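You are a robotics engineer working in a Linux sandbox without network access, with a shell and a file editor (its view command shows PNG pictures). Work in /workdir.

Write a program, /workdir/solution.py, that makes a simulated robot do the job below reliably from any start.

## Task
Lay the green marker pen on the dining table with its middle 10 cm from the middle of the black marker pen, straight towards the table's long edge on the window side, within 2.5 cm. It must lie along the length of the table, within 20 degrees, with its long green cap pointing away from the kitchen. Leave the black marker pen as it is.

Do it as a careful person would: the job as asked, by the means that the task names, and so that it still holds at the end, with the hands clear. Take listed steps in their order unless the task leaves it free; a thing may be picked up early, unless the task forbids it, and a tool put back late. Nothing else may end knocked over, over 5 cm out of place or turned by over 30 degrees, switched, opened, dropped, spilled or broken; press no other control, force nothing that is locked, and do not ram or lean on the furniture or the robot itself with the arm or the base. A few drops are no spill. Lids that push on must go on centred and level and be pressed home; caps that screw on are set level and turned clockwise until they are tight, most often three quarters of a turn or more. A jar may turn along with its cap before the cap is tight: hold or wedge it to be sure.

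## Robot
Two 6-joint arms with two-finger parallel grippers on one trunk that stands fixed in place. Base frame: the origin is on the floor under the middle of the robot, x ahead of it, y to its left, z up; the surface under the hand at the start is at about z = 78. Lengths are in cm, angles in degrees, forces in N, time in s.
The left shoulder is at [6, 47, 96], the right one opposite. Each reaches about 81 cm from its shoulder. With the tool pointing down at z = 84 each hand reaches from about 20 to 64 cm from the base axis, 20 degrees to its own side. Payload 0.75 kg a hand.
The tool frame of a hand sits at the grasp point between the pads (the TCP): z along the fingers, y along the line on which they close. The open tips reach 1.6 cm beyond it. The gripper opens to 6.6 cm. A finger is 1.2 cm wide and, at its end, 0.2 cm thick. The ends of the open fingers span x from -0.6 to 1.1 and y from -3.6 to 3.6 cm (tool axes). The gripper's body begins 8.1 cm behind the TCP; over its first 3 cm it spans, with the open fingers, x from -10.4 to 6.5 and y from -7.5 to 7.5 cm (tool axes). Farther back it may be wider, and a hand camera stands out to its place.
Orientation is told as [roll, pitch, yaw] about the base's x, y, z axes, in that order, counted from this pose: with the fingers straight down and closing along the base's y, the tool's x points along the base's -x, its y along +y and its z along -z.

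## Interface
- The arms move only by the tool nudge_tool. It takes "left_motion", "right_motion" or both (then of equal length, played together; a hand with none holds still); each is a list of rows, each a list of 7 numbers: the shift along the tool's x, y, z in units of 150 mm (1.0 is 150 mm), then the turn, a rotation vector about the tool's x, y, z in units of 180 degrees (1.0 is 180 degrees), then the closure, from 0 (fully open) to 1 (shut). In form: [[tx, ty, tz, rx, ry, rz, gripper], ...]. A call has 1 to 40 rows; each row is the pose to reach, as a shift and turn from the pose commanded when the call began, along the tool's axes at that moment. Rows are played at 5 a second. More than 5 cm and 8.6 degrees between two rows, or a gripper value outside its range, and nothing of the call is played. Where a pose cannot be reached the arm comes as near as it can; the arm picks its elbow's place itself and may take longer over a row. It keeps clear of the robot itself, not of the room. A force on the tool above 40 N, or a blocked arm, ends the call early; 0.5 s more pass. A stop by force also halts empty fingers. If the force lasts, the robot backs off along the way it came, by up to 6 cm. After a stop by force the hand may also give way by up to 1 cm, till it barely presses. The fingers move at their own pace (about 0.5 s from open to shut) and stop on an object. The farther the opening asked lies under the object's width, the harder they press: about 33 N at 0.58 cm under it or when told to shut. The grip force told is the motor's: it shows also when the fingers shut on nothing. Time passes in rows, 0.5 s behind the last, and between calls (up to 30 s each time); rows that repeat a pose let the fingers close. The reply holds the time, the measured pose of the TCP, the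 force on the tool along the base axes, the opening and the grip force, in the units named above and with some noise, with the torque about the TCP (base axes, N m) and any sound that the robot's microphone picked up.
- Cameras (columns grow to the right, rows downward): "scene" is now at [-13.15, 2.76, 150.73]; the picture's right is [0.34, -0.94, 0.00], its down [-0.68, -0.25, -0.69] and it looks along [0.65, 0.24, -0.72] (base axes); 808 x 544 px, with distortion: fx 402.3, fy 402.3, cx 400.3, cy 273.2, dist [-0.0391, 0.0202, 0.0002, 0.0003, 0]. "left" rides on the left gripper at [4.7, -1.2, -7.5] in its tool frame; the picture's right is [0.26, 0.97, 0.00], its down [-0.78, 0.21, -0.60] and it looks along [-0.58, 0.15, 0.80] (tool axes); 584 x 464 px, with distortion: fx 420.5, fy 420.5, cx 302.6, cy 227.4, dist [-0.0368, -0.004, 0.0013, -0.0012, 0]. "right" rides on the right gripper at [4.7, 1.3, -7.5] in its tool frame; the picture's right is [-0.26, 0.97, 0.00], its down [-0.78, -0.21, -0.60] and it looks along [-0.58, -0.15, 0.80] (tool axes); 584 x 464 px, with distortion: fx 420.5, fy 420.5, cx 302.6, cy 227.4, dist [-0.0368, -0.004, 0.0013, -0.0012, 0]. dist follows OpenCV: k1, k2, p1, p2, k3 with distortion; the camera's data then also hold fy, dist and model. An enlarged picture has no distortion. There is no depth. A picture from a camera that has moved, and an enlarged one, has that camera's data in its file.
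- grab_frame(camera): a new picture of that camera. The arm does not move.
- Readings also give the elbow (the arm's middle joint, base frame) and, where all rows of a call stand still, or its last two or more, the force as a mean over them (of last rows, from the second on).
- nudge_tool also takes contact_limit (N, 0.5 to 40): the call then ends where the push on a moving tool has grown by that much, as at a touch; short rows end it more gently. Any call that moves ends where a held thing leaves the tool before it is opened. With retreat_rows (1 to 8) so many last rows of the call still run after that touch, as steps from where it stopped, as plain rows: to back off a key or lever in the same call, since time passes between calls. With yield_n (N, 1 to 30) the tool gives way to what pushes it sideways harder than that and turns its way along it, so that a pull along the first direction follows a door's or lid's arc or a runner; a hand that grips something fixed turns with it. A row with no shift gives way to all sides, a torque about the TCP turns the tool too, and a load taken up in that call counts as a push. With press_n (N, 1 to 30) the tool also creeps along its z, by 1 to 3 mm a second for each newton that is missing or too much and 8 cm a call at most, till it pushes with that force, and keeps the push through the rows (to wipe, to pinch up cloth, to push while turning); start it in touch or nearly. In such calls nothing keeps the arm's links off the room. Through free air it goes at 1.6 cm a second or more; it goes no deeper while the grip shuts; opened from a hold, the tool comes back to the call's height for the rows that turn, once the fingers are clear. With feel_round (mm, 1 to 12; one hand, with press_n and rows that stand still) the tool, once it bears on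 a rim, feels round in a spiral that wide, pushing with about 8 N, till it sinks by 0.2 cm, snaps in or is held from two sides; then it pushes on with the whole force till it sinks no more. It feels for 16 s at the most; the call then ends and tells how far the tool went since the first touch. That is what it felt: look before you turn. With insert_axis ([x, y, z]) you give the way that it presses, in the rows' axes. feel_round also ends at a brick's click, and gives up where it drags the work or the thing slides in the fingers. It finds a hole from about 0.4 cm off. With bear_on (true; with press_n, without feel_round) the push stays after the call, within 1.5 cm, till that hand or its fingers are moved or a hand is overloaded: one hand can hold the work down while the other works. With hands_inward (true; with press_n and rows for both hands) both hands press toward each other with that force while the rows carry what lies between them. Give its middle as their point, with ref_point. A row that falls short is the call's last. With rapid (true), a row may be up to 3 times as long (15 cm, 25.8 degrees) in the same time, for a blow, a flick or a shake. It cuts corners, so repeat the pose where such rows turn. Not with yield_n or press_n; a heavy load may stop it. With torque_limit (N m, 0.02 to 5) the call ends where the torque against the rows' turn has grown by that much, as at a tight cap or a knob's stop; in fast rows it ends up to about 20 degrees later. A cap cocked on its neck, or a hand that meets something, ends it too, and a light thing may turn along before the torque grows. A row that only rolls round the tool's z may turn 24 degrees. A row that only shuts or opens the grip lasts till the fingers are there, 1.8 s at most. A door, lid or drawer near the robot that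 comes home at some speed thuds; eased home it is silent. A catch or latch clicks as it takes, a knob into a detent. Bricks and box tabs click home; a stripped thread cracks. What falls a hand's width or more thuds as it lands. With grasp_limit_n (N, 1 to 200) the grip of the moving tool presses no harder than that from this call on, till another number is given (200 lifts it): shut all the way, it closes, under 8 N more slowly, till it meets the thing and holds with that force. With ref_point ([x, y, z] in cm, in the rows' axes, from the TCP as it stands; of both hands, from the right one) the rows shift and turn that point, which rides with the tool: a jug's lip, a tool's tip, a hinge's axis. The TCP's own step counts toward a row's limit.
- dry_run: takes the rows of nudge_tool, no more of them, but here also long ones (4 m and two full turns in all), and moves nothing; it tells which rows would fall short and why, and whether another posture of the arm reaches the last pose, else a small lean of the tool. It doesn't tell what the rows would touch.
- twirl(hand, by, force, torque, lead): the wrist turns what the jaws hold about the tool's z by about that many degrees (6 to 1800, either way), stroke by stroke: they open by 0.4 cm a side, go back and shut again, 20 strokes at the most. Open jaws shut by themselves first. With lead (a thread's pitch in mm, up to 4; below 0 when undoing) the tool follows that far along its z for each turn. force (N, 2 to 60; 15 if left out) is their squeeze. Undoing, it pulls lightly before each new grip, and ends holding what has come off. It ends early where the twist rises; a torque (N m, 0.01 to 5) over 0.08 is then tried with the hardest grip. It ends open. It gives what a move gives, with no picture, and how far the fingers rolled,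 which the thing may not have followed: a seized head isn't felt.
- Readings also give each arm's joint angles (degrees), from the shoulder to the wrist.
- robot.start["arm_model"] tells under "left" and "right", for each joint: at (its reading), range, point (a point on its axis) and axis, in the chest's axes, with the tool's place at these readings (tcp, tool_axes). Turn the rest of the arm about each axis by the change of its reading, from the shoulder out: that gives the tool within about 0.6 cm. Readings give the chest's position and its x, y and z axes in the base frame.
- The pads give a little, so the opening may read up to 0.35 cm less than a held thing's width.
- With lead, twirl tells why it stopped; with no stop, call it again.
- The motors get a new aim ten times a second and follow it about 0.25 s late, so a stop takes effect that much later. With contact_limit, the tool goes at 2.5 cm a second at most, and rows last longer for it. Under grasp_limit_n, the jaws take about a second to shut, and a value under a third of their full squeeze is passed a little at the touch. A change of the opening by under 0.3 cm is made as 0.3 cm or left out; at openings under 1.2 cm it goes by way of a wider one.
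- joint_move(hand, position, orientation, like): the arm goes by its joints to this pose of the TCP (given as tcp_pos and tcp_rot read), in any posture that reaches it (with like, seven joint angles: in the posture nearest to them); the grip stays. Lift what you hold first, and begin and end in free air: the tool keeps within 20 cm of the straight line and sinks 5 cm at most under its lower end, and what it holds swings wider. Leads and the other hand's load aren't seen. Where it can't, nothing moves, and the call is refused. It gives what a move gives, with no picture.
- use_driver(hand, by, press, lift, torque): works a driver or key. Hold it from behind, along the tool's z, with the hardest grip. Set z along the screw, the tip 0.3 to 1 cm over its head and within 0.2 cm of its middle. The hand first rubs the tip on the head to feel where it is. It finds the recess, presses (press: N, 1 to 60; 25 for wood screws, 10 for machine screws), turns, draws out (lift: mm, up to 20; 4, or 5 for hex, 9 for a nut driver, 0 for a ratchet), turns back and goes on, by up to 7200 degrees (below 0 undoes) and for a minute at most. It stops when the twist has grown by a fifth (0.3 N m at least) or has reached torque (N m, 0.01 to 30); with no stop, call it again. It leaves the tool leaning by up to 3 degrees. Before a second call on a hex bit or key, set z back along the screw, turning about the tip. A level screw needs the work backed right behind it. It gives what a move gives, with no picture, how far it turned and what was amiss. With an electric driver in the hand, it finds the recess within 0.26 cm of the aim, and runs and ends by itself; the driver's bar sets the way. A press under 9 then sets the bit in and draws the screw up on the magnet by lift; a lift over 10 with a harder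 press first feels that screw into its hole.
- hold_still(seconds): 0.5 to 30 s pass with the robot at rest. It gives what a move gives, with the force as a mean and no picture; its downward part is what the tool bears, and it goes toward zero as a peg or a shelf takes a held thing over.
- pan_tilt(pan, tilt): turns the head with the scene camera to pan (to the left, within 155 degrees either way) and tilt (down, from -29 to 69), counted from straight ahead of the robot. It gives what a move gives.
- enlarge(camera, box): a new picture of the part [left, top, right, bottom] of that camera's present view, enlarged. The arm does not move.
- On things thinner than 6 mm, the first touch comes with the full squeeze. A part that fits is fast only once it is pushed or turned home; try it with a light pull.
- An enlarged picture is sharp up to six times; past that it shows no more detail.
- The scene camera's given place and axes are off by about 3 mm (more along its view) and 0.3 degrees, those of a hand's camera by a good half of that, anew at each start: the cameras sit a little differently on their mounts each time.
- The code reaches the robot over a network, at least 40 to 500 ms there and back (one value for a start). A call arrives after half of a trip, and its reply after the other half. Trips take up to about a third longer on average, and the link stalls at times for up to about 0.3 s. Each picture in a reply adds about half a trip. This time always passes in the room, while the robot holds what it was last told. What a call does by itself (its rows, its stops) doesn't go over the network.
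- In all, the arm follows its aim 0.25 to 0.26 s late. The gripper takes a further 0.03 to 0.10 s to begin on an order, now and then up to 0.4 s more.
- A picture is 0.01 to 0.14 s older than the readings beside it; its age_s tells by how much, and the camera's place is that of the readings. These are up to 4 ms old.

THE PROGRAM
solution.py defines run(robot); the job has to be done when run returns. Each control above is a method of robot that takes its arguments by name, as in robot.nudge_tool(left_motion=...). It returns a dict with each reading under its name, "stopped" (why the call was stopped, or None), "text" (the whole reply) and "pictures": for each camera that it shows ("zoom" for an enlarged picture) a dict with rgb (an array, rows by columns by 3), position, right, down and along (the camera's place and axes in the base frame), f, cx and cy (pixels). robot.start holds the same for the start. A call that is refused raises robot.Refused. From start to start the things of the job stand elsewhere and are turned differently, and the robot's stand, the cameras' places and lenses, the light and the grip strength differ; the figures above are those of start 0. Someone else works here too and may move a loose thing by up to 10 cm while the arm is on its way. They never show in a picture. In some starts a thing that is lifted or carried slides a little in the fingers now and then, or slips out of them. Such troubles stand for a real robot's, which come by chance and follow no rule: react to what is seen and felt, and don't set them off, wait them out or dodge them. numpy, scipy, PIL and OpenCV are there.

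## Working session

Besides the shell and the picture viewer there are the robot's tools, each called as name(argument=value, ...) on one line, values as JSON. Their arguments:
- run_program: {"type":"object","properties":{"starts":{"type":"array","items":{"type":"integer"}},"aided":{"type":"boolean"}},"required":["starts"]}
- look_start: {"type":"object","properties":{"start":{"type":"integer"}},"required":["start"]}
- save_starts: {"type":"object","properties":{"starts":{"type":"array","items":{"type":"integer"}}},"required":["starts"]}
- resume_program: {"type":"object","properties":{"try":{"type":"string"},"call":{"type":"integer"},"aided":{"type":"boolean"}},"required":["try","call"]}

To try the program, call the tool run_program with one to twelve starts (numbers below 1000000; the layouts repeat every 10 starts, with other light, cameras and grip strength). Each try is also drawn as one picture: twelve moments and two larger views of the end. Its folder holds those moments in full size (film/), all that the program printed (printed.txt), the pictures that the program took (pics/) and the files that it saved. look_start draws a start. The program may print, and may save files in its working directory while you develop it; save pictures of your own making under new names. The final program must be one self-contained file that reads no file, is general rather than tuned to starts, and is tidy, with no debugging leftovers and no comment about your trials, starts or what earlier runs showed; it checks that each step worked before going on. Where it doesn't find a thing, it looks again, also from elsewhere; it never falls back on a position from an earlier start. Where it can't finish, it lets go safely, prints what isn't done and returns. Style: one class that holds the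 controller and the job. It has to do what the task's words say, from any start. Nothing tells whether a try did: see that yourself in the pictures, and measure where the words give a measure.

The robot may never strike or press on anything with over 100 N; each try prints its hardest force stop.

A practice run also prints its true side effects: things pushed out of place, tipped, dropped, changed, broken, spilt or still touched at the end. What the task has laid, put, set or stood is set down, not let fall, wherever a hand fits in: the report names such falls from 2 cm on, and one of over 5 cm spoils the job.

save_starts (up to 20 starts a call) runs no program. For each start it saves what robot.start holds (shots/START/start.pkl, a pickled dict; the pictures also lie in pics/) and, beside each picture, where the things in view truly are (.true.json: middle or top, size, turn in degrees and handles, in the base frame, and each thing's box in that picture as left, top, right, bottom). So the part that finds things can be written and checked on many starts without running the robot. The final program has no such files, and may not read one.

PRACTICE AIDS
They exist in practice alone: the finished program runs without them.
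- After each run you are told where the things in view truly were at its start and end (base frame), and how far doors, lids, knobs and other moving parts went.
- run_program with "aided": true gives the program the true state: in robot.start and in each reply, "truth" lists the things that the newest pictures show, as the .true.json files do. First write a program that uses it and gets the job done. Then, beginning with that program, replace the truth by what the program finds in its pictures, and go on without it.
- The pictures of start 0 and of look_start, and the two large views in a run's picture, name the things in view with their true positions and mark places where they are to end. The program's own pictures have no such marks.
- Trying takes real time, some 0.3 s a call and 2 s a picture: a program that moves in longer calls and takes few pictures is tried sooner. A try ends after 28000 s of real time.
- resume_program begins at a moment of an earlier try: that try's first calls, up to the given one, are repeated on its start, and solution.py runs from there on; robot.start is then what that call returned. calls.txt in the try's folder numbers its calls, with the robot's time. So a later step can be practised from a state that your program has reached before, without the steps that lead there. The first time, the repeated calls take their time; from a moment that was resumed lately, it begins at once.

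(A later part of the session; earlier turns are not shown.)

```bash
cd /workdir && wc -l main.py devtail.py && cat main.py
```

```text
  623 main.py
   41 devtail.py
  664 total
"""Lay the green marker pen 10 cm from the black one, towards the window.

Lengths are in cm, angles in degrees, all in the base frame.
A pen pose is [x, y, z, heading, rise]: its middle and its direction from cap to tail.
A tool pose is [x, y, z, yaw, pitch, roll]: pitch leans the fingers forward, about the
line on which they close, and roll leans them sideways.
"""
import itertools

import cv2
import numpy as np
from scipy.ndimage import median_filter
from scipy.spatial.transform import Rotation

# The job.
SPACING = 10.0
GOOD = (1.4, 12.0)            # distance and angle from the goal that need no correction
ALLOWED = (2.2, 18.0)         # the task's limits, less the error of the measurement
ROUNDS = 10

# The table and the pens.
TABLE_Z = 78.0
PEN_Z = TABLE_Z + 0.9
PEN_RADIUS = 0.86
CAP_RADIUS = 0.91
PEN_HALF = 6.75
BARREL = (-1.88, 5.92)        # the white part, between the long cap and the short plug
SCENE_MATCH = 0.68            # least score of a pen in a close scene picture
HAND_MATCH = 0.5              # and in a hand's picture, where it is seen at a slant

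# The hands.
HANDS = {"left": 1, "right": -1}
DOWN = np.diag([-1.0, 1.0, -1.0])
FULL_OPENING = 6.6
FINGERTIPS = np.array([[x, y, 1.6] for x in (-0.6, 1.1) for y in (-0.9, 0.9)])
BODY = np.array([[x, y, -8.1] for x in (-10.4, 6.5) for y in (-7.5, 7.5)])
GRASP_OPENING = 4.8
HOVER = 5.0                   # back along the fingers, for the last look before a grasp
CARRY_LOW, CARRY_OVER = 2.4, 3.8   # above the table, and above it where the black pen is crossed
TOUCH = 5.0                   # N beyond the joints' friction


def unit(heading):
    angle = np.radians(heading)
    return np.stack([np.cos(angle), np.sin(angle), np.zeros_like(angle)], -1)


def wrap(angle):
    return (angle + 180) % 360 - 180


def tool_axes(angles):
    """The tool's axes, as columns, for [yaw, pitch, roll] or an array of them."""
    euler = np.asarray(angles, float)[..., [0, 2, 1]] * [1, 1, -1]
    return Rotation.from_euler("ZXY", euler, degrees=True).as_matrix() @ DOWN


def pen_axis(pens):
    rise = np.radians(pens[..., 4:5])
    return unit(pens[..., 3]) * np.cos(rise) + np.array([0, 0, 1]) * np.sin(rise)


def gap_to_pen(points, pen):
    """Distance from points to a pen's axis, seen from above."""
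    offset, axis = points[..., :2] - pen[:2], unit(pen[3])[:2]
    along = np.clip(offset @ axis, -PEN_HALF, PEN_HALF)
    return np.linalg.norm(offset - along[..., None] * axis, axis=-1)


def project(picture, points):
    """Columns and rows of points in a picture; NaN for those behind the camera."""
    axes = np.float32([picture["right"], picture["down"], picture["along"]])
    x, y, z = np.moveaxis(np.float32(points - picture["position"]) @ axes.T, -1, 0)
    z = np.where(z > 0.5, z, np.nan)
    x, y = x / z, y / z
    if picture.get("dist") is not None:
        k1, k2, p1, p2, k3 = map(float, picture["dist"])
        r = x * x + y * y
        gain = np.where(r < 3, 1 + r * (k1 + r * (k2 + r * k3)), np.nan)
        x, y = (x * gain + 2 * p1 * x * y + p2 * (r + 2 * x * x),
                y * gain + 2 * p2 * x * y + p1 * (r + 2 * y * y))
    return picture["cx"] + picture["f"] * x, picture["cy"] + picture.get("fy", picture["f"]) * y


def sample(picture, points, layer="log"):
    """A layer of the picture at a grid of points; NaN where they are out of view."""
    u, v = (np.float32(np.nan_to_num(a, nan=-9)) for a in project(picture, points))
    return cv2.remap(picture[layer], u, v, cv2.INTER_LINEAR, borderValue=(np.nan,) * 4)


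def mean_seen(values, axis):
    seen = np.isfinite(values)
    return np.where(seen, values, 0).sum(axis) / np.maximum(seen.sum(axis), 1e-9)


def paleness(colours):
    """Log brightness without the green channel, so that either cap is dark."""
    return (colours[..., 0] + colours[..., 2]) / 2


def greenness(colours):
    return colours[..., 1] - paleness(colours)


class PenJob:
    def __init__(self, robot):
        self.robot = robot
        self.reading = robot.start
        self.closure = {hand: 0.0 for hand in HANDS}
        self.random = np.random.default_rng(0)
        self.shoulder = {}
        for hand in HANDS:
            model = robot.start["arm_model"][hand]
            shoulder, elbow, wrist = (np.array(model["point"][i]) for i in (1, 3, 5))
            self.shoulder[hand] = shoulder + robot.start["chest position"]
            self.arm_length = np.linalg.norm(elbow - shoulder) + np.linalg.norm(wrist - elbow)
            self.hand_length = np.linalg.norm(model["tcp"] - wrist)
        self.scene = None
        self.table_edges = None
        self.to_window = None
        self.to_kitchen = None
        self.unseen = None    # where a hand's camera last failed to show the green pen

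    # ------------------------------------------------------------------ the job

    def run(self):
        try:
            problem = self.work()
        except (RuntimeError, self.robot.Refused) as error:
            problem = str(error)
        if problem:
            self.let_go()
            print(f"Not done: the green pen is not known to lie in its place; {problem}.")

    def work(self):
        """Look, move the pen and look again till it lies right. Returns what is amiss."""
        self.park()
        self.find_table()
        corrections = 0
        for left_over in range(ROUNDS, -1, -1):
            green, black = self.survey()
            goal = self.goal_beside(black)
            error = np.array([np.linalg.norm(green[:2] - goal[:2]), abs(wrap(green[3] - goal[3]))])
            report = f"{error[0]:.1f} cm and {error[1]:.0f} degrees from its goal"
            plan = self.plan(green, goal, black) if left_over else None
            if all(error < ALLOWED):
                if all(error < GOOD) or corrections >= 2 or plan is None:
                    print(f"Done: the green pen lies {report}.")
                    return None
                corrections += 1
            if plan is None:
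                return f"it lies {report}" + (" and cannot be brought there" if left_over else "")
            self.transfer(plan, green, black)
            self.park()

    def goal_beside(self, black):
        """The cap points away from the kitchen, so the tail points to it."""
        return np.r_[black[:2] + SPACING * self.to_window[:2], PEN_Z, self.to_kitchen, 0]

    def transfer(self, plan, green, black):
        """One pick and place. After any trouble the hand is emptied, for a new look."""
        hand = plan["hand"]
        seen = self.approach(plan, green)
        if seen is not None and self.grip(plan, seen):
            # What the hand's and the scene camera disagree by holds for the target, too.
            target = plan["target"] + np.r_[seen[:3] - green[:3], 0, 0]
            self.place(plan, target, black, self.pose(hand))
        self.release(hand)

    def approach(self, plan, green):
        """Bring the hand over the green pen. Returns the pen's pose as seen from there, or None."""
        hand, offset = plan["hand"], plan["offset"]
        hover = self.grasp_pose(green, offset, plan["pitch"], *plan["pick_lean"])
        hover[:3] -= HOVER * tool_axes(hover[3:])[:, 2]
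        if not (self.go(hand, self.raised(hover, 6), within=3) and self.go(hand, hover, step=1.5, within=0.8)):
            print("The hand did not get over the green pen.")
            return None
        seen = self.pen_near(self.picture(hand), green, [1.1, 1.1, 0.7, 5, 4])
        if seen is not None:
            return np.r_[seen[:3] + offset * (pen_axis(seen) - unit(seen[3])), seen[3], 0]
        if self.unseen is not None and np.linalg.norm(green[:2] - self.unseen[:2]) < 0.7:
            return green      # the scene camera has confirmed it there a second time
        self.unseen = green
        print("The green pen is not under the hand; looking again.")
        return None

    def grip(self, plan, pen):
        hand = plan["hand"]
        self.closure[hand] = 1 - GRASP_OPENING / FULL_OPENING
        if not self.lower(hand, self.grasp_pose(pen, plan["offset"], plan["pitch"], *plan["pick_lean"])):
            print("The fingers did not get down to the table; looking again.")
            return False
        self.set_opening(hand, 0)
        if not self.holding(hand):
            print("The fingers did not close on the green pen; looking again.")
        return self.holding(hand)

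    def place(self, plan, target, black, origin):
        """Carry the pen from the pose where it was gripped and lower it onto the target."""
        hand, pitch, lean = plan["hand"], plan["pitch"], plan["place_lean"]
        moved = self.find_pens(self.zoom(black, 0.35), ("black",)).get("black", black)
        if plan["final"]:
            target = target + np.r_[moved[:2] - black[:2], 0, 0, 0]
        if not self.carry(hand, self.grasp_pose(target, plan["offset"], pitch, *lean), moved):
            return
        pose = self.grasp_pose(target, self.offset_in_hand(plan), pitch, *lean)
        if self.lower(hand, pose) or not self.holding(hand):
            return
        print("The green pen could not be set down there; taking it back.")
        if self.carry(hand, origin, moved):
            self.lower(hand, origin)

    def offset_in_hand(self, plan):
        """Where along the pen the fingers hold it now, since it may have slid."""
        hand = plan["hand"]
        lying = np.array([0, 0, PEN_Z, 0, 0])
        planned, pose = self.grasp_pose(lying, plan["offset"], plan["pitch"]), self.pose(hand)
        turn = tool_axes(pose[3:]) @ tool_axes(planned[3:]).T
        middle, axis = pose[:3] + turn @ (lying[:3] - planned[:3]), turn[:, 0]
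        guess = np.r_[middle, np.degrees([np.arctan2(axis[1], axis[0]), np.arcsin(axis[2])])]
        seen = self.pen_near(self.picture(hand), guess, [1.1, 1.1, 0.5, 3, 6])
        return plan["offset"] if seen is None else plan["offset"] - (seen[:3] - middle) @ axis

    def release(self, hand):
        """Open the fingers and draw the hand up, clear of the pens."""
        if self.closure[hand] == 1:
            self.set_opening(hand, np.clip(self.reading[f"{hand}_opening"] + 2.8, 0, FULL_OPENING))
        pose = self.pose(hand)
        if pose[2] < TABLE_Z + 10:
            self.go(hand, self.raised(pose, 4), step=0.8, within=2)
            self.go(hand, self.raised(pose, 10), within=3)

    def let_go(self):
        """Set down whatever is held and clear the hands."""
        for hand in HANDS:
            try:
                if self.holding(hand):
                    self.set_down(hand)
                self.release(hand)
            except self.robot.Refused as error:
                print(f"The {hand} hand could not be cleared: {error}")

    def set_down(self, hand):
        pose = self.pose(hand)
        self.lower(hand, np.r_[pose[:2], TABLE_Z + 1.8, pose[3:]])

    # ----------------------------------------------------------------- planning

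    def plan(self, green, goal, black):
        """The next transfer: to the goal, or to a spot from where it can be reached."""
        best = self.plan_transfer(green, goal, black, final=True)
        best_cost = best["cost"]
        if np.linalg.norm(green[:2] - goal[:2]) < 5 and np.isfinite(best_cost):
            return best
        for x, y in itertools.product(np.arange(38, 63, 4.0), np.arange(-24, 25, 4.0)):
            spot = np.array([x, y, PEN_Z, goal[3], 0])
            if self.table_margin(spot[:3]) < PEN_HALF + 6 or gap_to_pen(spot, black) < 12:
                continue
            first = self.plan_transfer(green, spot, black, final=False)
            cost = 3 + first["cost"] + 0.02 * np.linalg.norm(spot[:2] - goal[:2])
            if cost < best_cost:
                cost += self.plan_transfer(spot, goal, black, final=True)["cost"]
            if cost < best_cost:
                best, best_cost = first, cost
        return best if np.isfinite(best_cost) else None

    def plan_transfer(self, start, target, black, final):
        """The easiest hand and grip for one transfer.

        Reach is gained by gripping nearer the cap, by pitching the tool, and by a lean:
        a small roll and turn of the tool, at the goal, at the start or at both.
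        """
        leans = list(itertools.product((-12, -6, 0, 6, 12), (-8, -4, 0, 4, 8)))
        upright = (0, 0)
        pairs = [(upright if final else lean) + (lean if final else upright) for lean in leans]
        pairs += [lean + lean for lean in leans if final]
        grips = itertools.product((0, -1, -2, -4, -5), range(-20, 46, 5), pairs)
        offset, pitch, *lean = np.array([(o, p, *pair) for o, p, pair in grips], float).T
        pick = self.grasp_pose(start, offset, pitch, *lean[:2])
        place = self.grasp_pose(target, offset, pitch, *lean[2:])
        effort = ((np.c_[offset, pitch, np.transpose(lean)] / [5, 35, 5, 4, 12, 6]) ** 2).sum(1)
        effort += self.crowding(pick, black) + self.crowding(place, black)
        costs = {hand: effort + self.strain(hand, pick) + self.strain(hand, place) for hand in HANDS}
        hand = min(HANDS, key=lambda name: costs[name].min())
        i = costs[hand].argmin()
        return dict(hand=hand, cost=costs[hand][i], target=target, final=final, offset=offset[i], pitch=pitch[i],
                    pick_lean=(lean[0][i], lean[1][i]), place_lean=(lean[2][i], lean[3][i]))

    @staticmethod
    def grasp_pose(pen, offset, pitch, roll=0.0, turn=0.0):
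        """The tool's pose, its fingertips on the table, at an offset along a lying pen."""
        angles = np.stack(np.broadcast_arrays(pen[3] + turn, pitch, roll), -1)
        axes = tool_axes(angles)
        above_pen = TABLE_Z - PEN_Z - (axes[..., 2, :] @ FINGERTIPS.T).min(-1)
        point = pen[:3] + np.asarray(offset)[..., None] * unit(angles[..., 0])
        return np.concatenate([point + (above_pen / axes[..., 2, 2])[..., None] * axes[..., 2], angles], -1)

    def arm_span(self, hand, poses):
        """From the shoulder to the wrist."""
        return poses[..., :3] - self.hand_length * tool_axes(poses[..., 3:])[..., 2] - self.shoulder[hand]

    def strain(self, hand, poses):
        """The cost of stretching the arm; infinite beyond its reach or the wrist's range."""
        arm = self.arm_span(hand, poses)
        spare = self.arm_length - np.linalg.norm(abs(arm) + [0, 0, CARRY_OVER], axis=-1)
        twist = wrap(poses[..., 3] - np.degrees(np.arctan2(arm[..., 1], arm[..., 0])))
        return np.where((spare > 1.5) & (abs(twist) < 150), np.maximum(0, 1.8 - spare / 3) ** 2, np.inf)

    def within_reach(self, hand, pose):
        """The pose, drawn towards the shoulder if the arm would be all but straight."""
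        arm = self.arm_span(hand, pose)
        longest = np.sqrt((self.arm_length - 0.8) ** 2 - arm[2] ** 2)
        return pose - np.r_[arm[:2] * max(0, 1 - longest / np.linalg.norm(arm[:2])), 0, 0, 0, 0]

    @staticmethod
    def crowding(poses, black):
< truncated lines 321-345 >
..."] * size / columns, size / 2)
        middle = np.clip(np.nan_to_num(project(self.scene, point[:3])), half, size - half)
        return self.picture("scene", [int(v) for v in np.r_[middle - half, middle + half]])

    def find_table(self):
        """Find the table's long edges, its near end and the side of the window."""
        for pan, tilt in ((0, 38), (0, 30), (10, 44), (-10, 34)):
            self.look(pan, tilt)
            if self.fit_table() and self.find_window():
                return
        raise RuntimeError("the table's edges and the window were not found")

    def fit_table(self):
        """Sweep three edges of a rectangle outwards from the spot in front of the robot."""
        origin, offsets = np.array([55, 0, TABLE_Z]), np.arange(0, 100, 0.5)

        def support(outward, along, span):
            points = origin + offsets[:, None, None] * outward + span[:, None] * along
            jump = sample(self.scene, points + 0.6 * outward) - sample(self.scene, points - 0.6 * outward)
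            return mean_seen(np.clip(np.linalg.norm(cv2.blur(jump, (3, 1)), axis=-1) / 0.45, 0, 1) ** 2, 1)

        def edges(heading):
            ahead, left = unit(heading), unit(heading + 90)
            long, short = np.arange(-15, 135, 2), np.arange(-30, 30, 2)
            return [(outward, support(outward, along, span)) for outward, along, span
                    in ((left, ahead, long), (-left, ahead, long), (-ahead, left, short))]

        def sharpness(heading):
            return sum((line - median_filter(line, 21)).max() for _, line in edges(heading))

        found = edges(max(np.arange(-45, 45, 0.5), key=sharpness))
        self.table_edges = [(outward, origin @ outward + offsets[np.argmax(line > max(0.55, 0.7 * line.max()))])
                            for outward, line in found]
        return min(line.max() for _, line in found) > 0.55

    def find_window(self):
        """The blinds tell the window from the bare wall. Facing the kitchen, it is on the left."""
        grey = np.float32(self.scene["rgb"]).mean(2)
        picture = dict(self.scene, detail=abs(grey - cv2.GaussianBlur(grey, (0, 0), 2)))
        ahead = -self.table_edges[2][0]
        wall = np.arange(60, 200, 2)[:, None, None] * ahead + np.arange(110, 160)[:, None] * [0, 0, 1]
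        detail = [mean_seen(sample(picture, wall + (distance + 40) * outward, "detail"), None)
                  for outward, distance in self.table_edges[:2]]
        self.to_window = self.table_edges[int(np.argmax(detail))][0]
        self.to_kitchen = wrap(np.degrees(np.arctan2(self.to_window[1], self.to_window[0])) - 90)
        return max(detail) > 2 * min(detail)

    def table_margin(self, points):
        return np.min([distance - points @ outward for outward, distance in self.table_edges], 0)

    def survey(self):
        """Both pens' poses. If one is missing, look again with the arms and the head elsewhere."""
        for attempt, (y, height) in enumerate(((-4, 103), (-30, 115), (25, 115), (-4, 95))):
            if attempt:
                self.park(height)
                self.look(y / 2, 42)
            pens = self.find_pens(self.zoom(np.array([58, y, TABLE_Z]), 0.58), ("green", "black"))
            if len(pens) == 2:
                return pens["green"], pens["black"]
        raise RuntimeError("no " + " and no ".join({"green", "black"} - set(pens)) + " pen was found")

    def find_pens(self, picture, colours):
        """Try a pen at every sharp step of brightness on the table; confirm it in a close view."""
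        grid = np.stack(np.meshgrid(np.arange(25, 100, 0.3), np.arange(-70, 70, 0.3),
                                    PEN_Z + PEN_RADIUS, indexing="ij"), -1)[:, :, 0]
        dx, dy = np.nan_to_num(np.gradient(cv2.GaussianBlur(paleness(sample(picture, grid)), (0, 0), 0.8)))
        steps = np.argsort(-np.hypot(dx, dy) * (self.table_margin(grid) > 2.5), axis=None)[:1200]
        turns = np.arange(-48, 49, 4)
        headings = (np.degrees(np.arctan2(dy.flat[steps], dx.flat[steps]))[:, None] + turns).ravel()
        middles = np.repeat(grid.reshape(-1, 3)[steps], len(turns), 0) - BARREL[0] * unit(headings)
        guesses = np.c_[middles - [0, 0, PEN_RADIUS], headings, np.zeros(len(headings))]
        spread, pens = [0.35, 0.35, 0, 3, 0], {}
        for colour in colours:
            scores, fits = self.pen_score(picture, guesses, colour), []
            for _ in range(6):
                guess = guesses[scores.argmax()]
                fits.append(self.fit_pen(picture, guess, colour, spread))
                scores[(np.linalg.norm(guesses[:, :2] - guess[:2], axis=1) < 2)
                       & (abs(wrap(headings - guess[3])) < 25)] = 0
            pen, score = max(fits, key=lambda fit: fit[1])
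            if score > 0.7 * SCENE_MATCH:
                pen, score = self.fit_pen(self.zoom(pen, 0.18), pen, colour, spread)
            if score > SCENE_MATCH:
                pens[colour] = pen
        return pens

    def pen_near(self, picture, guess, spread):
        """The green pen's pose, if the picture shows it close to the guess."""
        guesses = guess + self.random.normal(size=(20000, 5)) * spread
        best = guesses[np.argsort(-self.pen_score(picture, guesses, "green"))[:4]]
        fits = [self.fit_pen(picture, pose, "green", np.multiply(spread, 0.4)) for pose in best]
        pen, score = max(fits, key=lambda fit: fit[1])
        return pen if score > HAND_MATCH else None

    def fit_pen(self, picture, pose, colour, spread):
        """Climb to the best pose nearby, searching along the scatter of the better tries."""
        tries = pose + self.random.normal(size=(300, 5)) * spread
        for _ in range(14):
            tries[0] = pose
            scores = self.pen_score(picture, tries, colour)
            elite = tries[np.argsort(-scores)[:20]]
            pose = elite[0]
            tries = pose + self.random.normal(size=(300, 20)) @ (elite - pose) / 4
        return pose, scores.max()

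    @staticmethod
    def pen_score(picture, poses, colour):
        """How much the picture looks like a pen of that colour at each pose, from 0 to 1."""
        axis = pen_axis(poses)
        facing = picture["position"] - poses[:, :3]
        facing -= axis * (facing * axis).sum(1, keepdims=True)
        facing /= np.linalg.norm(facing, axis=1, keepdims=True)
        frames = np.stack([axis, np.cross(axis, facing), facing], 1)

        def patch(along, across=(-0.5, -0.17, 0.17, 0.5)):
            s, u = (a.ravel() for a in np.meshgrid(along, across, indexing="ij"))
            surface = np.c_[s, u, np.sqrt(np.clip(PEN_RADIUS ** 2 - u * u, 0, None))]
            colours = sample(picture, poses[:, None, :3] + surface @ frames)
            return colours.reshape(len(poses), len(along), len(across), 3)

        def step(along):
            level = paleness(patch(along))
            return np.clip(np.nan_to_num(level[:, [3, 2]] - level[:, [0, 1]]) / 0.6, -1, 1).mean((1, 2))

        def outline(along, radius):
            """Colours just inside and just outside both sides of the pen."""
            colours = patch(along, np.r_[radius + gaps, -radius - gaps])
            return colours[:, :, [0, 1, 4, 5]], colours[:, :, [3, 2, 7, 6]]

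        def share(values, full):
            return mean_seen(np.clip(values / full, -1, 1), (1, 2))

        gaps = np.array([-0.25, -0.08, 0.08, 0.25])
        cap_stations = np.linspace(-5.9, -2.4, 5)
        barrel_stations = np.linspace(BARREL[0] + 0.5, BARREL[1] - 0.5, 8)
        cap, barrel = patch(cap_stations), patch(barrel_stations)
        white = mean_seen(barrel, (1, 2))[:, None, None]
        cap_in, cap_out = outline(cap_stations + 0.1, CAP_RADIUS)
        sides = np.concatenate([cap_in - cap_out, np.subtract(*outline(barrel_stations, PEN_RADIUS))], 1)
        green = np.clip(share(greenness(cap - white) - 0.08, 0.1) + 0.3, 0, 1)
        cues = [step(BARREL[0] + gaps), step(BARREL[1] - gaps), share(abs(paleness(sides)), 0.4),
                share(paleness(white - cap), 0.5), 1 - share(abs(paleness(barrel - white)), 0.3)]
        if colour == "green":
            cues += [green, share(greenness(cap_in - cap_out), 0.2)]
        else:
            # A black cap differs from the dark table by the highlights and shadows along it.
            section = paleness(patch(np.linspace(-5.9, -3.2, 4), np.arange(-1.4, 1.5, 0.2))).mean(1)
            cues += [1 - green, np.nansum(abs(np.diff(section)), 1) / 2 - 0.15]
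        return np.clip(cues, 0.02, 1).prod(0) ** 0.2

    # ------------------------------------------------------------------- moving

    def pose(self, hand):
        turn = Rotation.from_euler("xyz", self.reading[f"{hand}_tcp_rot"], degrees=True)
        yaw, roll, dip = turn.as_euler("ZXY", degrees=True)
        return np.r_[self.reading[f"{hand}_tcp_pos"], yaw, -dip, roll]

    @staticmethod
    def raised(pose, height):
        return pose + [0, 0, height, 0, 0, 0]

    def holding(self, hand):
        return self.closure[hand] == 1 and 1.0 < self.reading[f"{hand}_opening"] < 2.6

    def difference(self, hand, target):
        """From the hand's pose to the target, turning the way that the wrist's range allows."""
        def yaw_from_arm(pose):
            arm = pose[:3] - self.shoulder[hand]
            bearing = np.degrees(np.arctan2(arm[1], arm[0]))
            return bearing + wrap(pose[3] - bearing)

        pose = self.pose(hand)
        change = target - pose
        change[3] = yaw_from_arm(target) - yaw_from_arm(pose)
        return change

    def shift(self, changes, step=3.5):
        """Shift the hands' commanded poses by these changes. Tells whether nothing stopped them."""
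        count = max(max(np.linalg.norm(change[:3]) / step, np.linalg.norm(change[3:]) / (1.5 * step))
                    for change in changes.values())
        count = int(np.clip(np.ceil(count), 1, 39))
        motions = {}
        for hand, change in changes.items():
            pose = self.pose(hand)
            axes = tool_axes(pose[3:])
            path = np.arange(1, count + 1)[:, None] / count * change
            turns = Rotation.from_matrix(axes.T @ tool_axes(pose[3:] + path[:, 3:])).as_rotvec() / np.pi
            motions[f"{hand}_motion"] = np.c_[path[:, :3] @ axes / 15, turns,
                                              np.full(count, self.closure[hand])].tolist()
        self.reading = self.robot.nudge_tool(**motions)
        return not self.reading["stopped"]

    def go(self, hand, target, step=3.5, within=0.5):
        """Move in a straight line, then make up for what the soft joints fall short."""
        target = self.within_reach(hand, target)
        for _ in range(4):
            if not self.shift({hand: self.difference(hand, target)}, step):
                return False
            miss = np.linalg.norm(self.difference(hand, target)[:3])
            if miss < within:
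                break
        return miss < within + 1

    def carry(self, hand, target, black):
        """Take the pen to just above the target, low enough for a slip to do no harm.

        The joints' friction lets the hand lag or float by a centimetre or two, so the
        way is cut into legs, and the height is trimmed a little on each.
        """
        start, target = self.pose(hand), self.within_reach(hand, target)
        way = self.difference(hand, target)
        legs = int(np.ceil(max(np.linalg.norm(way[:3]) / 7, abs(way[3]) / 30, 1)))
        swept = start + np.linspace(0, 1, 30)[:, None] * way
        ends = swept[:, :3] + np.arange(-7, 12)[:, None, None] * unit(swept[:, 3])
        height = CARRY_OVER if gap_to_pen(ends, black).min() < 3.5 else CARRY_LOW
        free = self.shift({hand: np.array([0, 0, height + 1.2, 0, 0, 0])}, step=0.8)
        for leg in range(1, legs + 1):
            if not (free and self.holding(hand)):
                break
            change = self.difference(hand, self.raised(start + way * leg / legs, height))
            change[2] = np.clip(0.5 * change[2], -1, 0.25 if height == CARRY_LOW else 0.8)
            free = self.shift({hand: change}, step=1.8)
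        if not self.holding(hand):
            print("The green pen slipped out; looking again.")
        elif not free:
            print("The hand was stopped on its way; setting the pen down.")
            self.set_down(hand)
        return free and self.holding(hand)

    def park(self, height=103):
        """Both hands open and beside the table, out of the scene camera's way."""
        self.closure = {hand: 0.0 for hand in HANDS}
        targets = {hand: np.array([28, 44 * side, height, 0, 0, 0]) for hand, side in HANDS.items()}
        for _ in range(3):
            changes = {hand: self.difference(hand, target) for hand, target in targets.items()}
            changes = {hand: change for hand, change in changes.items() if np.linalg.norm(change[:3]) > 3}
            if not changes:
                return
            self.shift(changes)
        raise RuntimeError("the arms could not be moved aside")

    def lower(self, hand, target):
        """Go down in small steps till the hand touches, then take the weight off again.

        Tells whether the touch came at the height of the table.
        """
        target = self.within_reach(hand, target)
        for _ in range(3):
            change = self.difference(hand, self.raised(target, 1.6))
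            change[2] = min(0, change[2])
            if not self.shift({hand: change}, step=1.2):
                return False
            if np.linalg.norm(self.difference(hand, target)[:2]) < 0.5:
                break
        sinking, pressed = [], 0.0
        for _ in range(24):
            height = self.pose(hand)[2]
            change = self.difference(hand, target)
            steer = not pressed and np.linalg.norm(change[:2]) > 0.25
            change = np.r_[0.4 * steer * change[:2], -0.35, 0.3 * steer * change[3:]]
            if not self.shift({hand: change}):
                return False
            force, sunk = self.reading[f"{hand}_wrist_force"][2], height - self.pose(hand)[2]
            if sunk > 0.15:
                sinking.append(force)
                pressed = 0.0
                continue
            pressed += 0.35 - sunk
            if force > (np.median(sinking[-3:]) if len(sinking) > 1 else 4) + TOUCH:
                self.shift({hand: np.array([0, 0, min(pressed, 1.2), 0, 0, 0])})
                return self.pose(hand)[2] < target[2] + 1.0
        return False

    def set_opening(self, hand, opening):
        """Bring the fingers gently to this opening; at 0 they grip."""
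        start = np.clip(1 - self.reading[f"{hand}_opening"] / FULL_OPENING, 0, 1)
        self.closure[hand] = 1 - opening / FULL_OPENING
        ramp = np.r_[np.linspace(start, self.closure[hand], 7)[1:], [self.closure[hand]] * 2]
        self.reading = self.robot.nudge_tool(**{f"{hand}_motion": [[0] * 6 + [float(c)] for c in ramp]})


def run(robot):
    PenJob(robot).run()
```

```bash
cd /workdir && cat devtail.py && ls runs && ls
```

```text
import pickle as _pk
_np = np
np.set_printoptions(precision=2, suppress=True, linewidth=200)
class Dev(PenJob):
    def __init__(s, robot):
        super().__init__(robot); s.pics=[]; s.lines=[]
    def log(s,*a): s.lines.append(' '.join(str(x) for x in a))
    def picture(s,camera,box=None):
        p=super().picture(camera,box)
        s.pics.append(dict(camera=camera,box=box,pic={k:v for k,v in p.items() if k!='log'},reading={k:v for k,v in s.reading.items() if k not in ('pictures','text')}))
        s.log('  pic',len(s.pics)-1,camera,box)
        return p
    def shift(s,changes,step=3.5):
        r=super().shift(changes,step)
        for h,c in changes.items():
            s.log(f"  t={s.reading['clock']} {h} d={c} -> {s.pose(h)} F={s.reading[h+'_wrist_force']} op={s.reading[h+'_opening']}",s.reading['stopped'] or '')
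        if s.reading['stopped']: print('STOP',s.reading['clock'],s.reading['stopped'])
        return r
    def set_opening(s,h,o):
        super().set_opening(h,o); s.log('  grip',o,s.reading[h+'_opening'],s.reading[h+'_grasp_force'],s.pose(h),s.reading[h+'_wrist_force'],s.reading['stopped'])
    def plan(s,g,goal,b):
        p=super().plan(g,goal,b); s.log('PLAN',g,b,p); return p
    def transfer(s,plan,g,b):
        print('T',g[[0,1,3]],b[[0,1,3]],plan['hand'],plan['offset'],plan['pitch'],np.r_[plan['pick_lean'],plan['place_lean']],plan['target'][[0,1,3]]); return super().transfer(plan,g,b)
    def fit_pen(s,*a):
        r=super().fit_pen(*a); s.log('    fit',a[2],r[0],round(r[1],2)); return r
    def pen_near(s,pic,g,sp):
        r=super().pen_near(pic,g,sp); s.log('NEAR',None if r is None else r-g, None if r is None else s.pen_score(pic,r[None],'green')); return r
    def offset_in_hand(s,plan):
        r=super().offset_in_hand(plan); s.log('INHAND',plan['offset'],round(r,2)); return r
    def carry(s,h,t,b):
        s.log('CARRY from',s.pose(h)); r=super().carry(h,t,b); s.log('CARRY end',r); return r
    def lower(s,h,t):
        r=super().lower(h,t); s.log('LOWER',r,t,s.pose(h)-t); return r
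def run(robot):
    d=Dev(robot)
    try: d.run()
    finally:
        _pk.dump(d.pics,open('pics.pkl','wb')); open('log.txt','w').write('\n'.join(d.lines)+'\n')
002_start2
003_start0
003_start16
003_start2
004_start0
004_start1
004_start11
004_start12
004_start2
004_start3
004_start4
004_start5
004_start6
004_start7
004_start8
004_start9
005_start13
005_start14
005_start15
005_start16
005_start17
005_start18
005_start19
005_start20
005_start21
005_start31
005_start41
005_start51
006_start0
006_start1
006_start2
006_start4
devlib.py
devtail.py
main.py
montage.py
pics
prof.py
runs
shots
solution.py
start0
t1.py
t2.py
t3.py
t4.py
t5.py
t6.py
t7.py
v
view1.py
vis.py
```

```bash
cd /workdir && sed -n 316,350p main.py && cat main.py devtail.py > solution.py
```

```text
    def crowding(poses, black):
        """The cost of open fingers near the black pen, or of the gripper's body near the table."""
        axes = tool_axes(poses[:, 3:])
        fingers = poses[:, None, :3] + np.array([[0, -2.6, 1.6], [0, 2.6, 1.6]]) @ axes.transpose(0, 2, 1)
        body_height = poses[:, 2] + (axes[:, 2] @ BODY.T).min(1) - TABLE_Z
        cost = 4 * np.maximum(0, 3 - gap_to_pen(fingers, black).min(1)) ** 2
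        return np.where(body_height > 2.5, cost, np.inf)

    # ------------------------------------------------------------------- seeing

    def picture(self, camera, box=None):
        if box is None:
            picture = self.robot.grab_frame(camera=camera)["pictures"][camera]
        else:
            picture = self.robot.enlarge(camera=camera, box=box)["pictures"]["zoom"]
        return dict(picture, log=np.log(cv2.GaussianBlur(np.float32(picture["rgb"]), (0, 0), 0.7) + 15))

    def look(self, pan, tilt):
        self.robot.pan_tilt(pan=pan, tilt=tilt)
        self.scene = self.picture("scene")

    def zoom(self, point, field):
        """An enlarged scene picture round a point; field is its half width per distance."""
        rows, columns = self.scene["rgb"].shape[:2]
        size = np.array([columns, rows])
        half = np.minimum(field * self.scene["f"] * size / columns, size / 2)
        middle = np.clip(np.nan_to_num(project(self.scene, point[:3])), half, size - half)
        return self.picture("scene", [int(v) for v in np.r_[middle - half, middle + half]])

    def find_table(self):
        """Find the table's long edges, its near end and the side of the window."""
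        for pan, tilt in ((0, 38), (0, 30), (10, 44), (-10, 34)):
            self.look(pan, tilt)
            if self.fit_table() and self.find_window():
                return
```

run_program(starts=[22,23,24,26])

```text
start 22: the program ran to its end; ended at 61 s after 43 calls; force stops 0; side effects: none; picture: runs/007_start22/film.png
truly, at the start (base frame, cm): marker pen middle [45.1, -10.1, 78.9], turned 130.0 degrees; marker pen middle [49.1, -32.5, 78.9], turned -180.0 degrees
truly, at the end (base frame, cm): marker pen middle [49.2, -22.7, 78.9], turned -179.0 degrees; marker pen middle [49.1, -32.5, 78.9], turned -180.0 degrees
T [ 44.46  -9.95 -50.32] [ 48.7  -32.52   0.28] right 0.0 0.0 [0. 0. 0. 0.] [ 48.7  -22.52   0.  ]
Done: the green pen lies 0.0 cm and 0 degrees from its goal.

start 23: the program ran to its end; ended at 104 s after 85 calls; force stops 0; side effects: none; picture: runs/007_start23/film.png
truly, at the start (base frame, cm): marker pen middle [55.1, 2.6, 78.9], turned 130.0 degrees; marker pen middle [57.5, -22.6, 78.9], turned -180.0 degrees
truly, at the end (base frame, cm): marker pen middle [57.7, -12.0, 78.8], turned -177.0 degrees; potted fern middle [23.2, 78.6, 115.0], turned 90.0 degrees; marker pen middle [57.5, -22.6, 78.9], turned -180.0 degrees
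T [ 55.7    2.46 -50.4 ] [ 58.15 -22.81  -0.31] left -1.0 30.0 [0. 0. 0. 0.] [46.  0.  0.]
T [45.75  0.6   6.8 ] [ 58.15 -22.81  -0.3 ] right -1.0 25.0 [0. 0. 0. 0.] [ 58.15 -12.81   0.  ]
Done: the green pen lies 0.7 cm and 2 degrees from its goal.

start 24: the program ran to its end; ended at 55 s after 45 calls; force stops 0; side effects: none; picture: runs/007_start24/film.png
truly, at the start (base frame, cm): marker pen middle [47.6, 5.2, 78.9], turned 130.0 degrees; marker pen middle [72.4, 1.1, 78.9], turned -180.0 degrees
truly, at the end (base frame, cm): marker pen middle [73.0, 12.1, 78.9], turned 179.0 degrees
T [ 47.88   5.47 -50.43] [72.84  1.34 -0.03] left -5.0 45.0 [ 0.  0.  0. -4.] [72.84 11.34  0.  ]
Not done: the green pen is not known to lie in its place; the arms could not be moved aside.

start 26: the program ran to its end; ended at 52 s after 42 calls; force stops 0; side effects: none; picture: runs/007_start26/film.png
truly, at the start (base frame, cm): marker pen middle [45.2, -1.0, 78.9], turned 130.0 degrees; marker pen middle [56.3, -35.6, 78.9], turned -180.0 degrees
truly, at the end (base frame, cm): marker pen middle [56.4, -25.3, 78.9], turned -179.0 degrees; marker pen middle [56.3, -35.6, 78.9], turned -180.0 degrees
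T [ 44.94  -1.61 -49.98] [ 56.37 -36.3    0.34] right 0.0 -5.0 [6. 0. 6. 0.] [ 56.28 -26.3    0.5 ]
Done: the green pen lies 0.4 cm and 0 degrees from its goal.
```

```bash
cd /workdir && grep -v "    fit" runs/007_start24/log.txt | cut -c1-260; cat runs/007_start24/calls.txt | tail -12 | cut -c1-300
```

```text
  t=2.8 left d=[-17.49  13.96   4.26   0.1    0.6   -0.3 ] -> [ 28.21  43.76 103.03   0.1    0.3    0.  ] F=[11.8, -3.2, 3.7] op=6.59 
  t=2.8 right d=[ -6.41 -35.8    5.48  -0.1    0.4    0.7 ] -> [ 28.11 -43.88 102.43  -0.    -0.3    0.8 ] F=[11.4, 1.6, 3.7] op=6.59 
  pic 0 scene None
  pic 1 scene [174, 171, 659, 498]
  pic 2 scene [300, 314, 451, 416]
  pic 3 scene [320, 241, 471, 342]
PLAN [ 47.88   5.47  78.9  -50.43   0.  ] [72.84  1.34 78.9  -0.03  0.  ] {'hand': 'left', 'cost': np.float64(4.15373574032617), 'target': array([72.84, 11.34, 78.9 ,  0.  ,  0.  ]), 'final': True, 'offset': np.float64(-5.0), 'pitch': np.float64(45.0), 'pick_l
  t=11.5 left d=[ 13.59 -30.93 -13.59 -50.53  44.7    0.  ] -> [ 41.4   13.38  89.84 -50.85  44.5    0.36] F=[-8.1, 7.6, 5.2] op=6.59 
  t=13.1 left d=[ 0.4  -0.55 -6.4   0.42  0.5  -0.36] -> [ 42.19  12.56  83.77 -50.01  46.     0.28] F=[1.4, -2.6, 4.2] op=6.59 
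  pic 4 left None
NEAR [-1.76  0.99 -0.04 -2.49 -3.04] [0.76]
  t=14.7 left d=[ 0.31 -1.31 -2.04 -2.91 -1.   -0.28] -> [ 42.19  11.43  81.31 -52.79  44.4   -0.5 ] F=[-8.9, 7.9, 5.8] op=4.8 
  t=15.5 left d=[ 0.13 -0.07 -0.35 -0.04  0.18  0.15] -> [ 42.33  11.28  80.95 -52.87  44.6   -0.07] F=[-5.7, 6.1, 7.4] op=4.8 
  t=16.2 left d=[ 0.   -0.   -0.35 -0.    0.    0.  ] -> [ 42.35  11.27  80.46 -52.81  44.6   -0.21] F=[-7.2, 8.3, 7.3] op=4.8 
  t=17.0 left d=[ 0.   -0.   -0.35 -0.    0.    0.  ] -> [ 42.41  11.21  80.21 -52.81  44.7   -0.21] F=[-5.0, 5.8, 8.2] op=4.8 
  t=17.9 left d=[ 0.    0.   -0.35 -0.    0.    0.  ] -> [ 42.39  11.2   79.86 -52.81  44.7   -0.21] F=[-6.3, 6.1, 7.8] op=4.8 
  t=18.7 left d=[ 0.    0.   -0.35 -0.    0.    0.  ] -> [ 42.43  11.15  79.74 -52.94  45.    -0.14] F=[-8.7, 8.4, 12.3] op=4.79 
  t=19.5 left d=[ 0.    0.   -0.35  0.   -0.    0.  ] -> [ 42.52  11.07  79.71 -53.    45.4    0.  ] F=[-7.3, 7.0, 11.6] op=4.77 
  t=20.2 left d=[-0.    0.   -0.35  0.   -0.    0.  ] -> [ 42.64  10.97  79.7  -53.23  45.9    0.07] F=[-13.1, 11.8, 18.7] op=4.77 
  t=21.1 left d=[0.   0.   0.89 0.   0.   0.  ] -> [ 42.63  10.96  79.71 -53.6   45.5    0.  ] F=[-1.9, 2.1, 2.5] op=4.82 
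LOWER True [ 42.5   11.25  80.13 -52.92  45.     0.  ] [ 0.13 -0.29 -0.42 -0.68  0.5   0.  ]
  grip 0 1.89 31.2 [ 42.71  11.07  79.67 -52.97  45.1   -0.07] [-0.1, -0.3, 2.4] None
  pic 5 scene [249, 193, 541, 390]
  pic 6 scene [320, 241, 471, 342]
CARRY from [ 42.71  11.07  79.67 -52.97  45.1   -0.07]
  t=26.4 left d=[0.  0.  3.6 0.  0.  0. ] -> [ 42.26  11.34  81.72 -53.05  43.4   -0.58] F=[9.9, -5.7, -9.5] op=1.9 
  t=27.9 left d=[ 6.05  0.13  0.23 12.32  1.67  0.53] -> [ 48.19  11.26  83.44 -41.44  45.9   -0.14] F=[-7.3, 10.7, 6.4] op=1.9 
  t=28.7 left d=[ 5.71  0.62 -0.57 12.96 -0.85  0.1 ] -> [ 48.96  11.42  83.46 -40.02  45.9   -0.21] F=[-8.8, 11.6, 5.7] op=1.9 
  t=29.6 left d=[10.54  0.86 -0.52 23.77 -0.88  0.19] -> [ 49.49  11.57  83.37 -39.16  45.8   -0.35] F=[-8.3, 10.7, 5.0] op=1.9 
  t=30.3 left d=[15.6   1.11 -0.42 35.16 -0.8   0.35] -> [ 50.03  11.69  83.41 -38.72  45.9   -0.21] F=[-8.3, 11.4, 4.8] op=1.9 
CARRY end True
  pic 7 left None
NEAR None None
INHAND -5.0 -5.0
  t=31.6 left d=[15.06  0.99 -1.68 34.72 -0.9   0.21] -> [ 50.42  11.8   83.41 -38.44  46.    -0.14] F=[-8.7, 11.1, 5.4] op=1.9 
  t=36.5 left d=[14.67  0.88 -1.68 34.44 -1.    0.14] -> [65.12 12.67 81.57 -4.   44.9   0.  ] F=[-21.4, 15.3, 4.9] op=1.9 
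  t=37.3 left d=[-0.    0.   -0.35  0.    0.    0.  ] -> [65.22 12.73 81.06 -3.86 44.7   0.14] F=[-19.9, 15.1, 5.7] op=1.9 
  t=38.0 left d=[-0.   -0.   -0.35 -0.    0.   -0.  ] -> [65.24 12.73 80.92 -3.76 44.7   0.14] F=[-11.5, 7.9, 5.3] op=1.9 
  t=38.8 left d=[-0.   -0.   -0.35 -0.    0.   -0.  ] -> [65.2  12.79 80.43 -3.69 44.6   0.21] F=[-16.3, 12.2, 6.4] op=1.9 
  t=39.6 left d=[-0.   -0.   -0.35 -0.    0.   -0.  ] -> [65.2  12.82 80.02 -3.62 44.5   0.29] F=[-19.1, 12.7, 6.2] op=1.9 
  t=40.3 left d=[-0.   -0.   -0.35 -0.    0.   -0.  ] -> [65.34 12.72 79.89 -3.66 44.8   0.14] F=[-7.0, 4.5, 4.5] op=1.9 
  t=41.1 left d=[-0.   -0.   -0.35 -0.    0.   -0.  ] -> [65.38 12.72 79.76 -3.69 44.9   0.21] F=[-19.3, 13.4, 9.2] op=1.9 
  t=41.8 left d=[-0.   -0.   -0.35 -0.    0.   -0.  ] -> [65.52 12.62 79.75 -3.67 45.4  -0.07] F=[-4.8, 2.1, 7.2] op=1.9 
  t=42.6 left d=[-0.    0.   -0.35 -0.   -0.    0.  ] -> [65.57 12.62 79.74 -3.8  45.6   0.  ] F=[-16.3, 11.8, 11.5] op=1.9 
  t=43.4 left d=[0.   0.   1.12 0.   0.   0.  ] -> [65.56 12.61 79.74 -4.37 45.5   0.42] F=[6.8, -4.5, 0.6] op=1.9 
LOWER True [65.09 12.68 80.13 -4.   45.    0.  ] [ 0.47 -0.07 -0.39 -0.37  0.5   0.42]
  grip 4.699999999999999 4.68 0.1 [65.26 12.07 79.84 -4.59 45.5   0.21] [1.4, -2.8, 1.2] None
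  t=47.3 left d=[0. 0. 4. 0. 0. 0.] -> [65.1  12.95 81.18 -3.84 43.31  1.02] F=[18.8, -15.6, -9.4] op=4.73 
  t=48.6 left d=[ 0.16 -0.88  2.66 -0.75  2.19 -0.81] -> [65.26 12.43 83.81 -4.19 45.2   0.21] F=[23.4, -18.8, -7.2] op=4.73 
  t=49.6 left d=[ 0.   -0.36  6.03 -0.4   0.3  -0.  ] -> [65.22 12.02 89.44 -4.55 45.2   0.35] F=[-0.1, 1.5, -8.2] op=4.73 
  t=52.7 left d=[-37.22  31.98  13.56   4.55 -45.2   -0.35] -> [ 34.62  37.93 101.67  -0.65  10.9    0.79] F=[12.7, -6.3, 1.6] op=6.59 
  t=53.7 left d=[ -6.62   6.07   1.33   0.65 -10.9   -0.79] -> [ 31.6   40.33 102.25  -0.3    7.01   2.48] F=[11.4, -5.1, 2.6] op=6.59 
  t=54.6 left d=[-3.6   3.67  0.75  0.3  -7.01 -2.48] -> [ 29.69  42.34 102.6   -0.04   4.21   3.59] F=[9.5, -4.1, 2.3] op=6.59 
34 40.3 s nudge_tool
35 41.1 s nudge_tool
36 41.8 s nudge_tool
37 42.6 s nudge_tool
38 43.4 s nudge_tool
39 45.7 s nudge_tool
40 47.3 s nudge_tool
41 48.6 s nudge_tool
42 49.6 s nudge_tool
43 52.7 s nudge_tool
44 53.7 s nudge_tool
45 54.6 s nudge_tool
```

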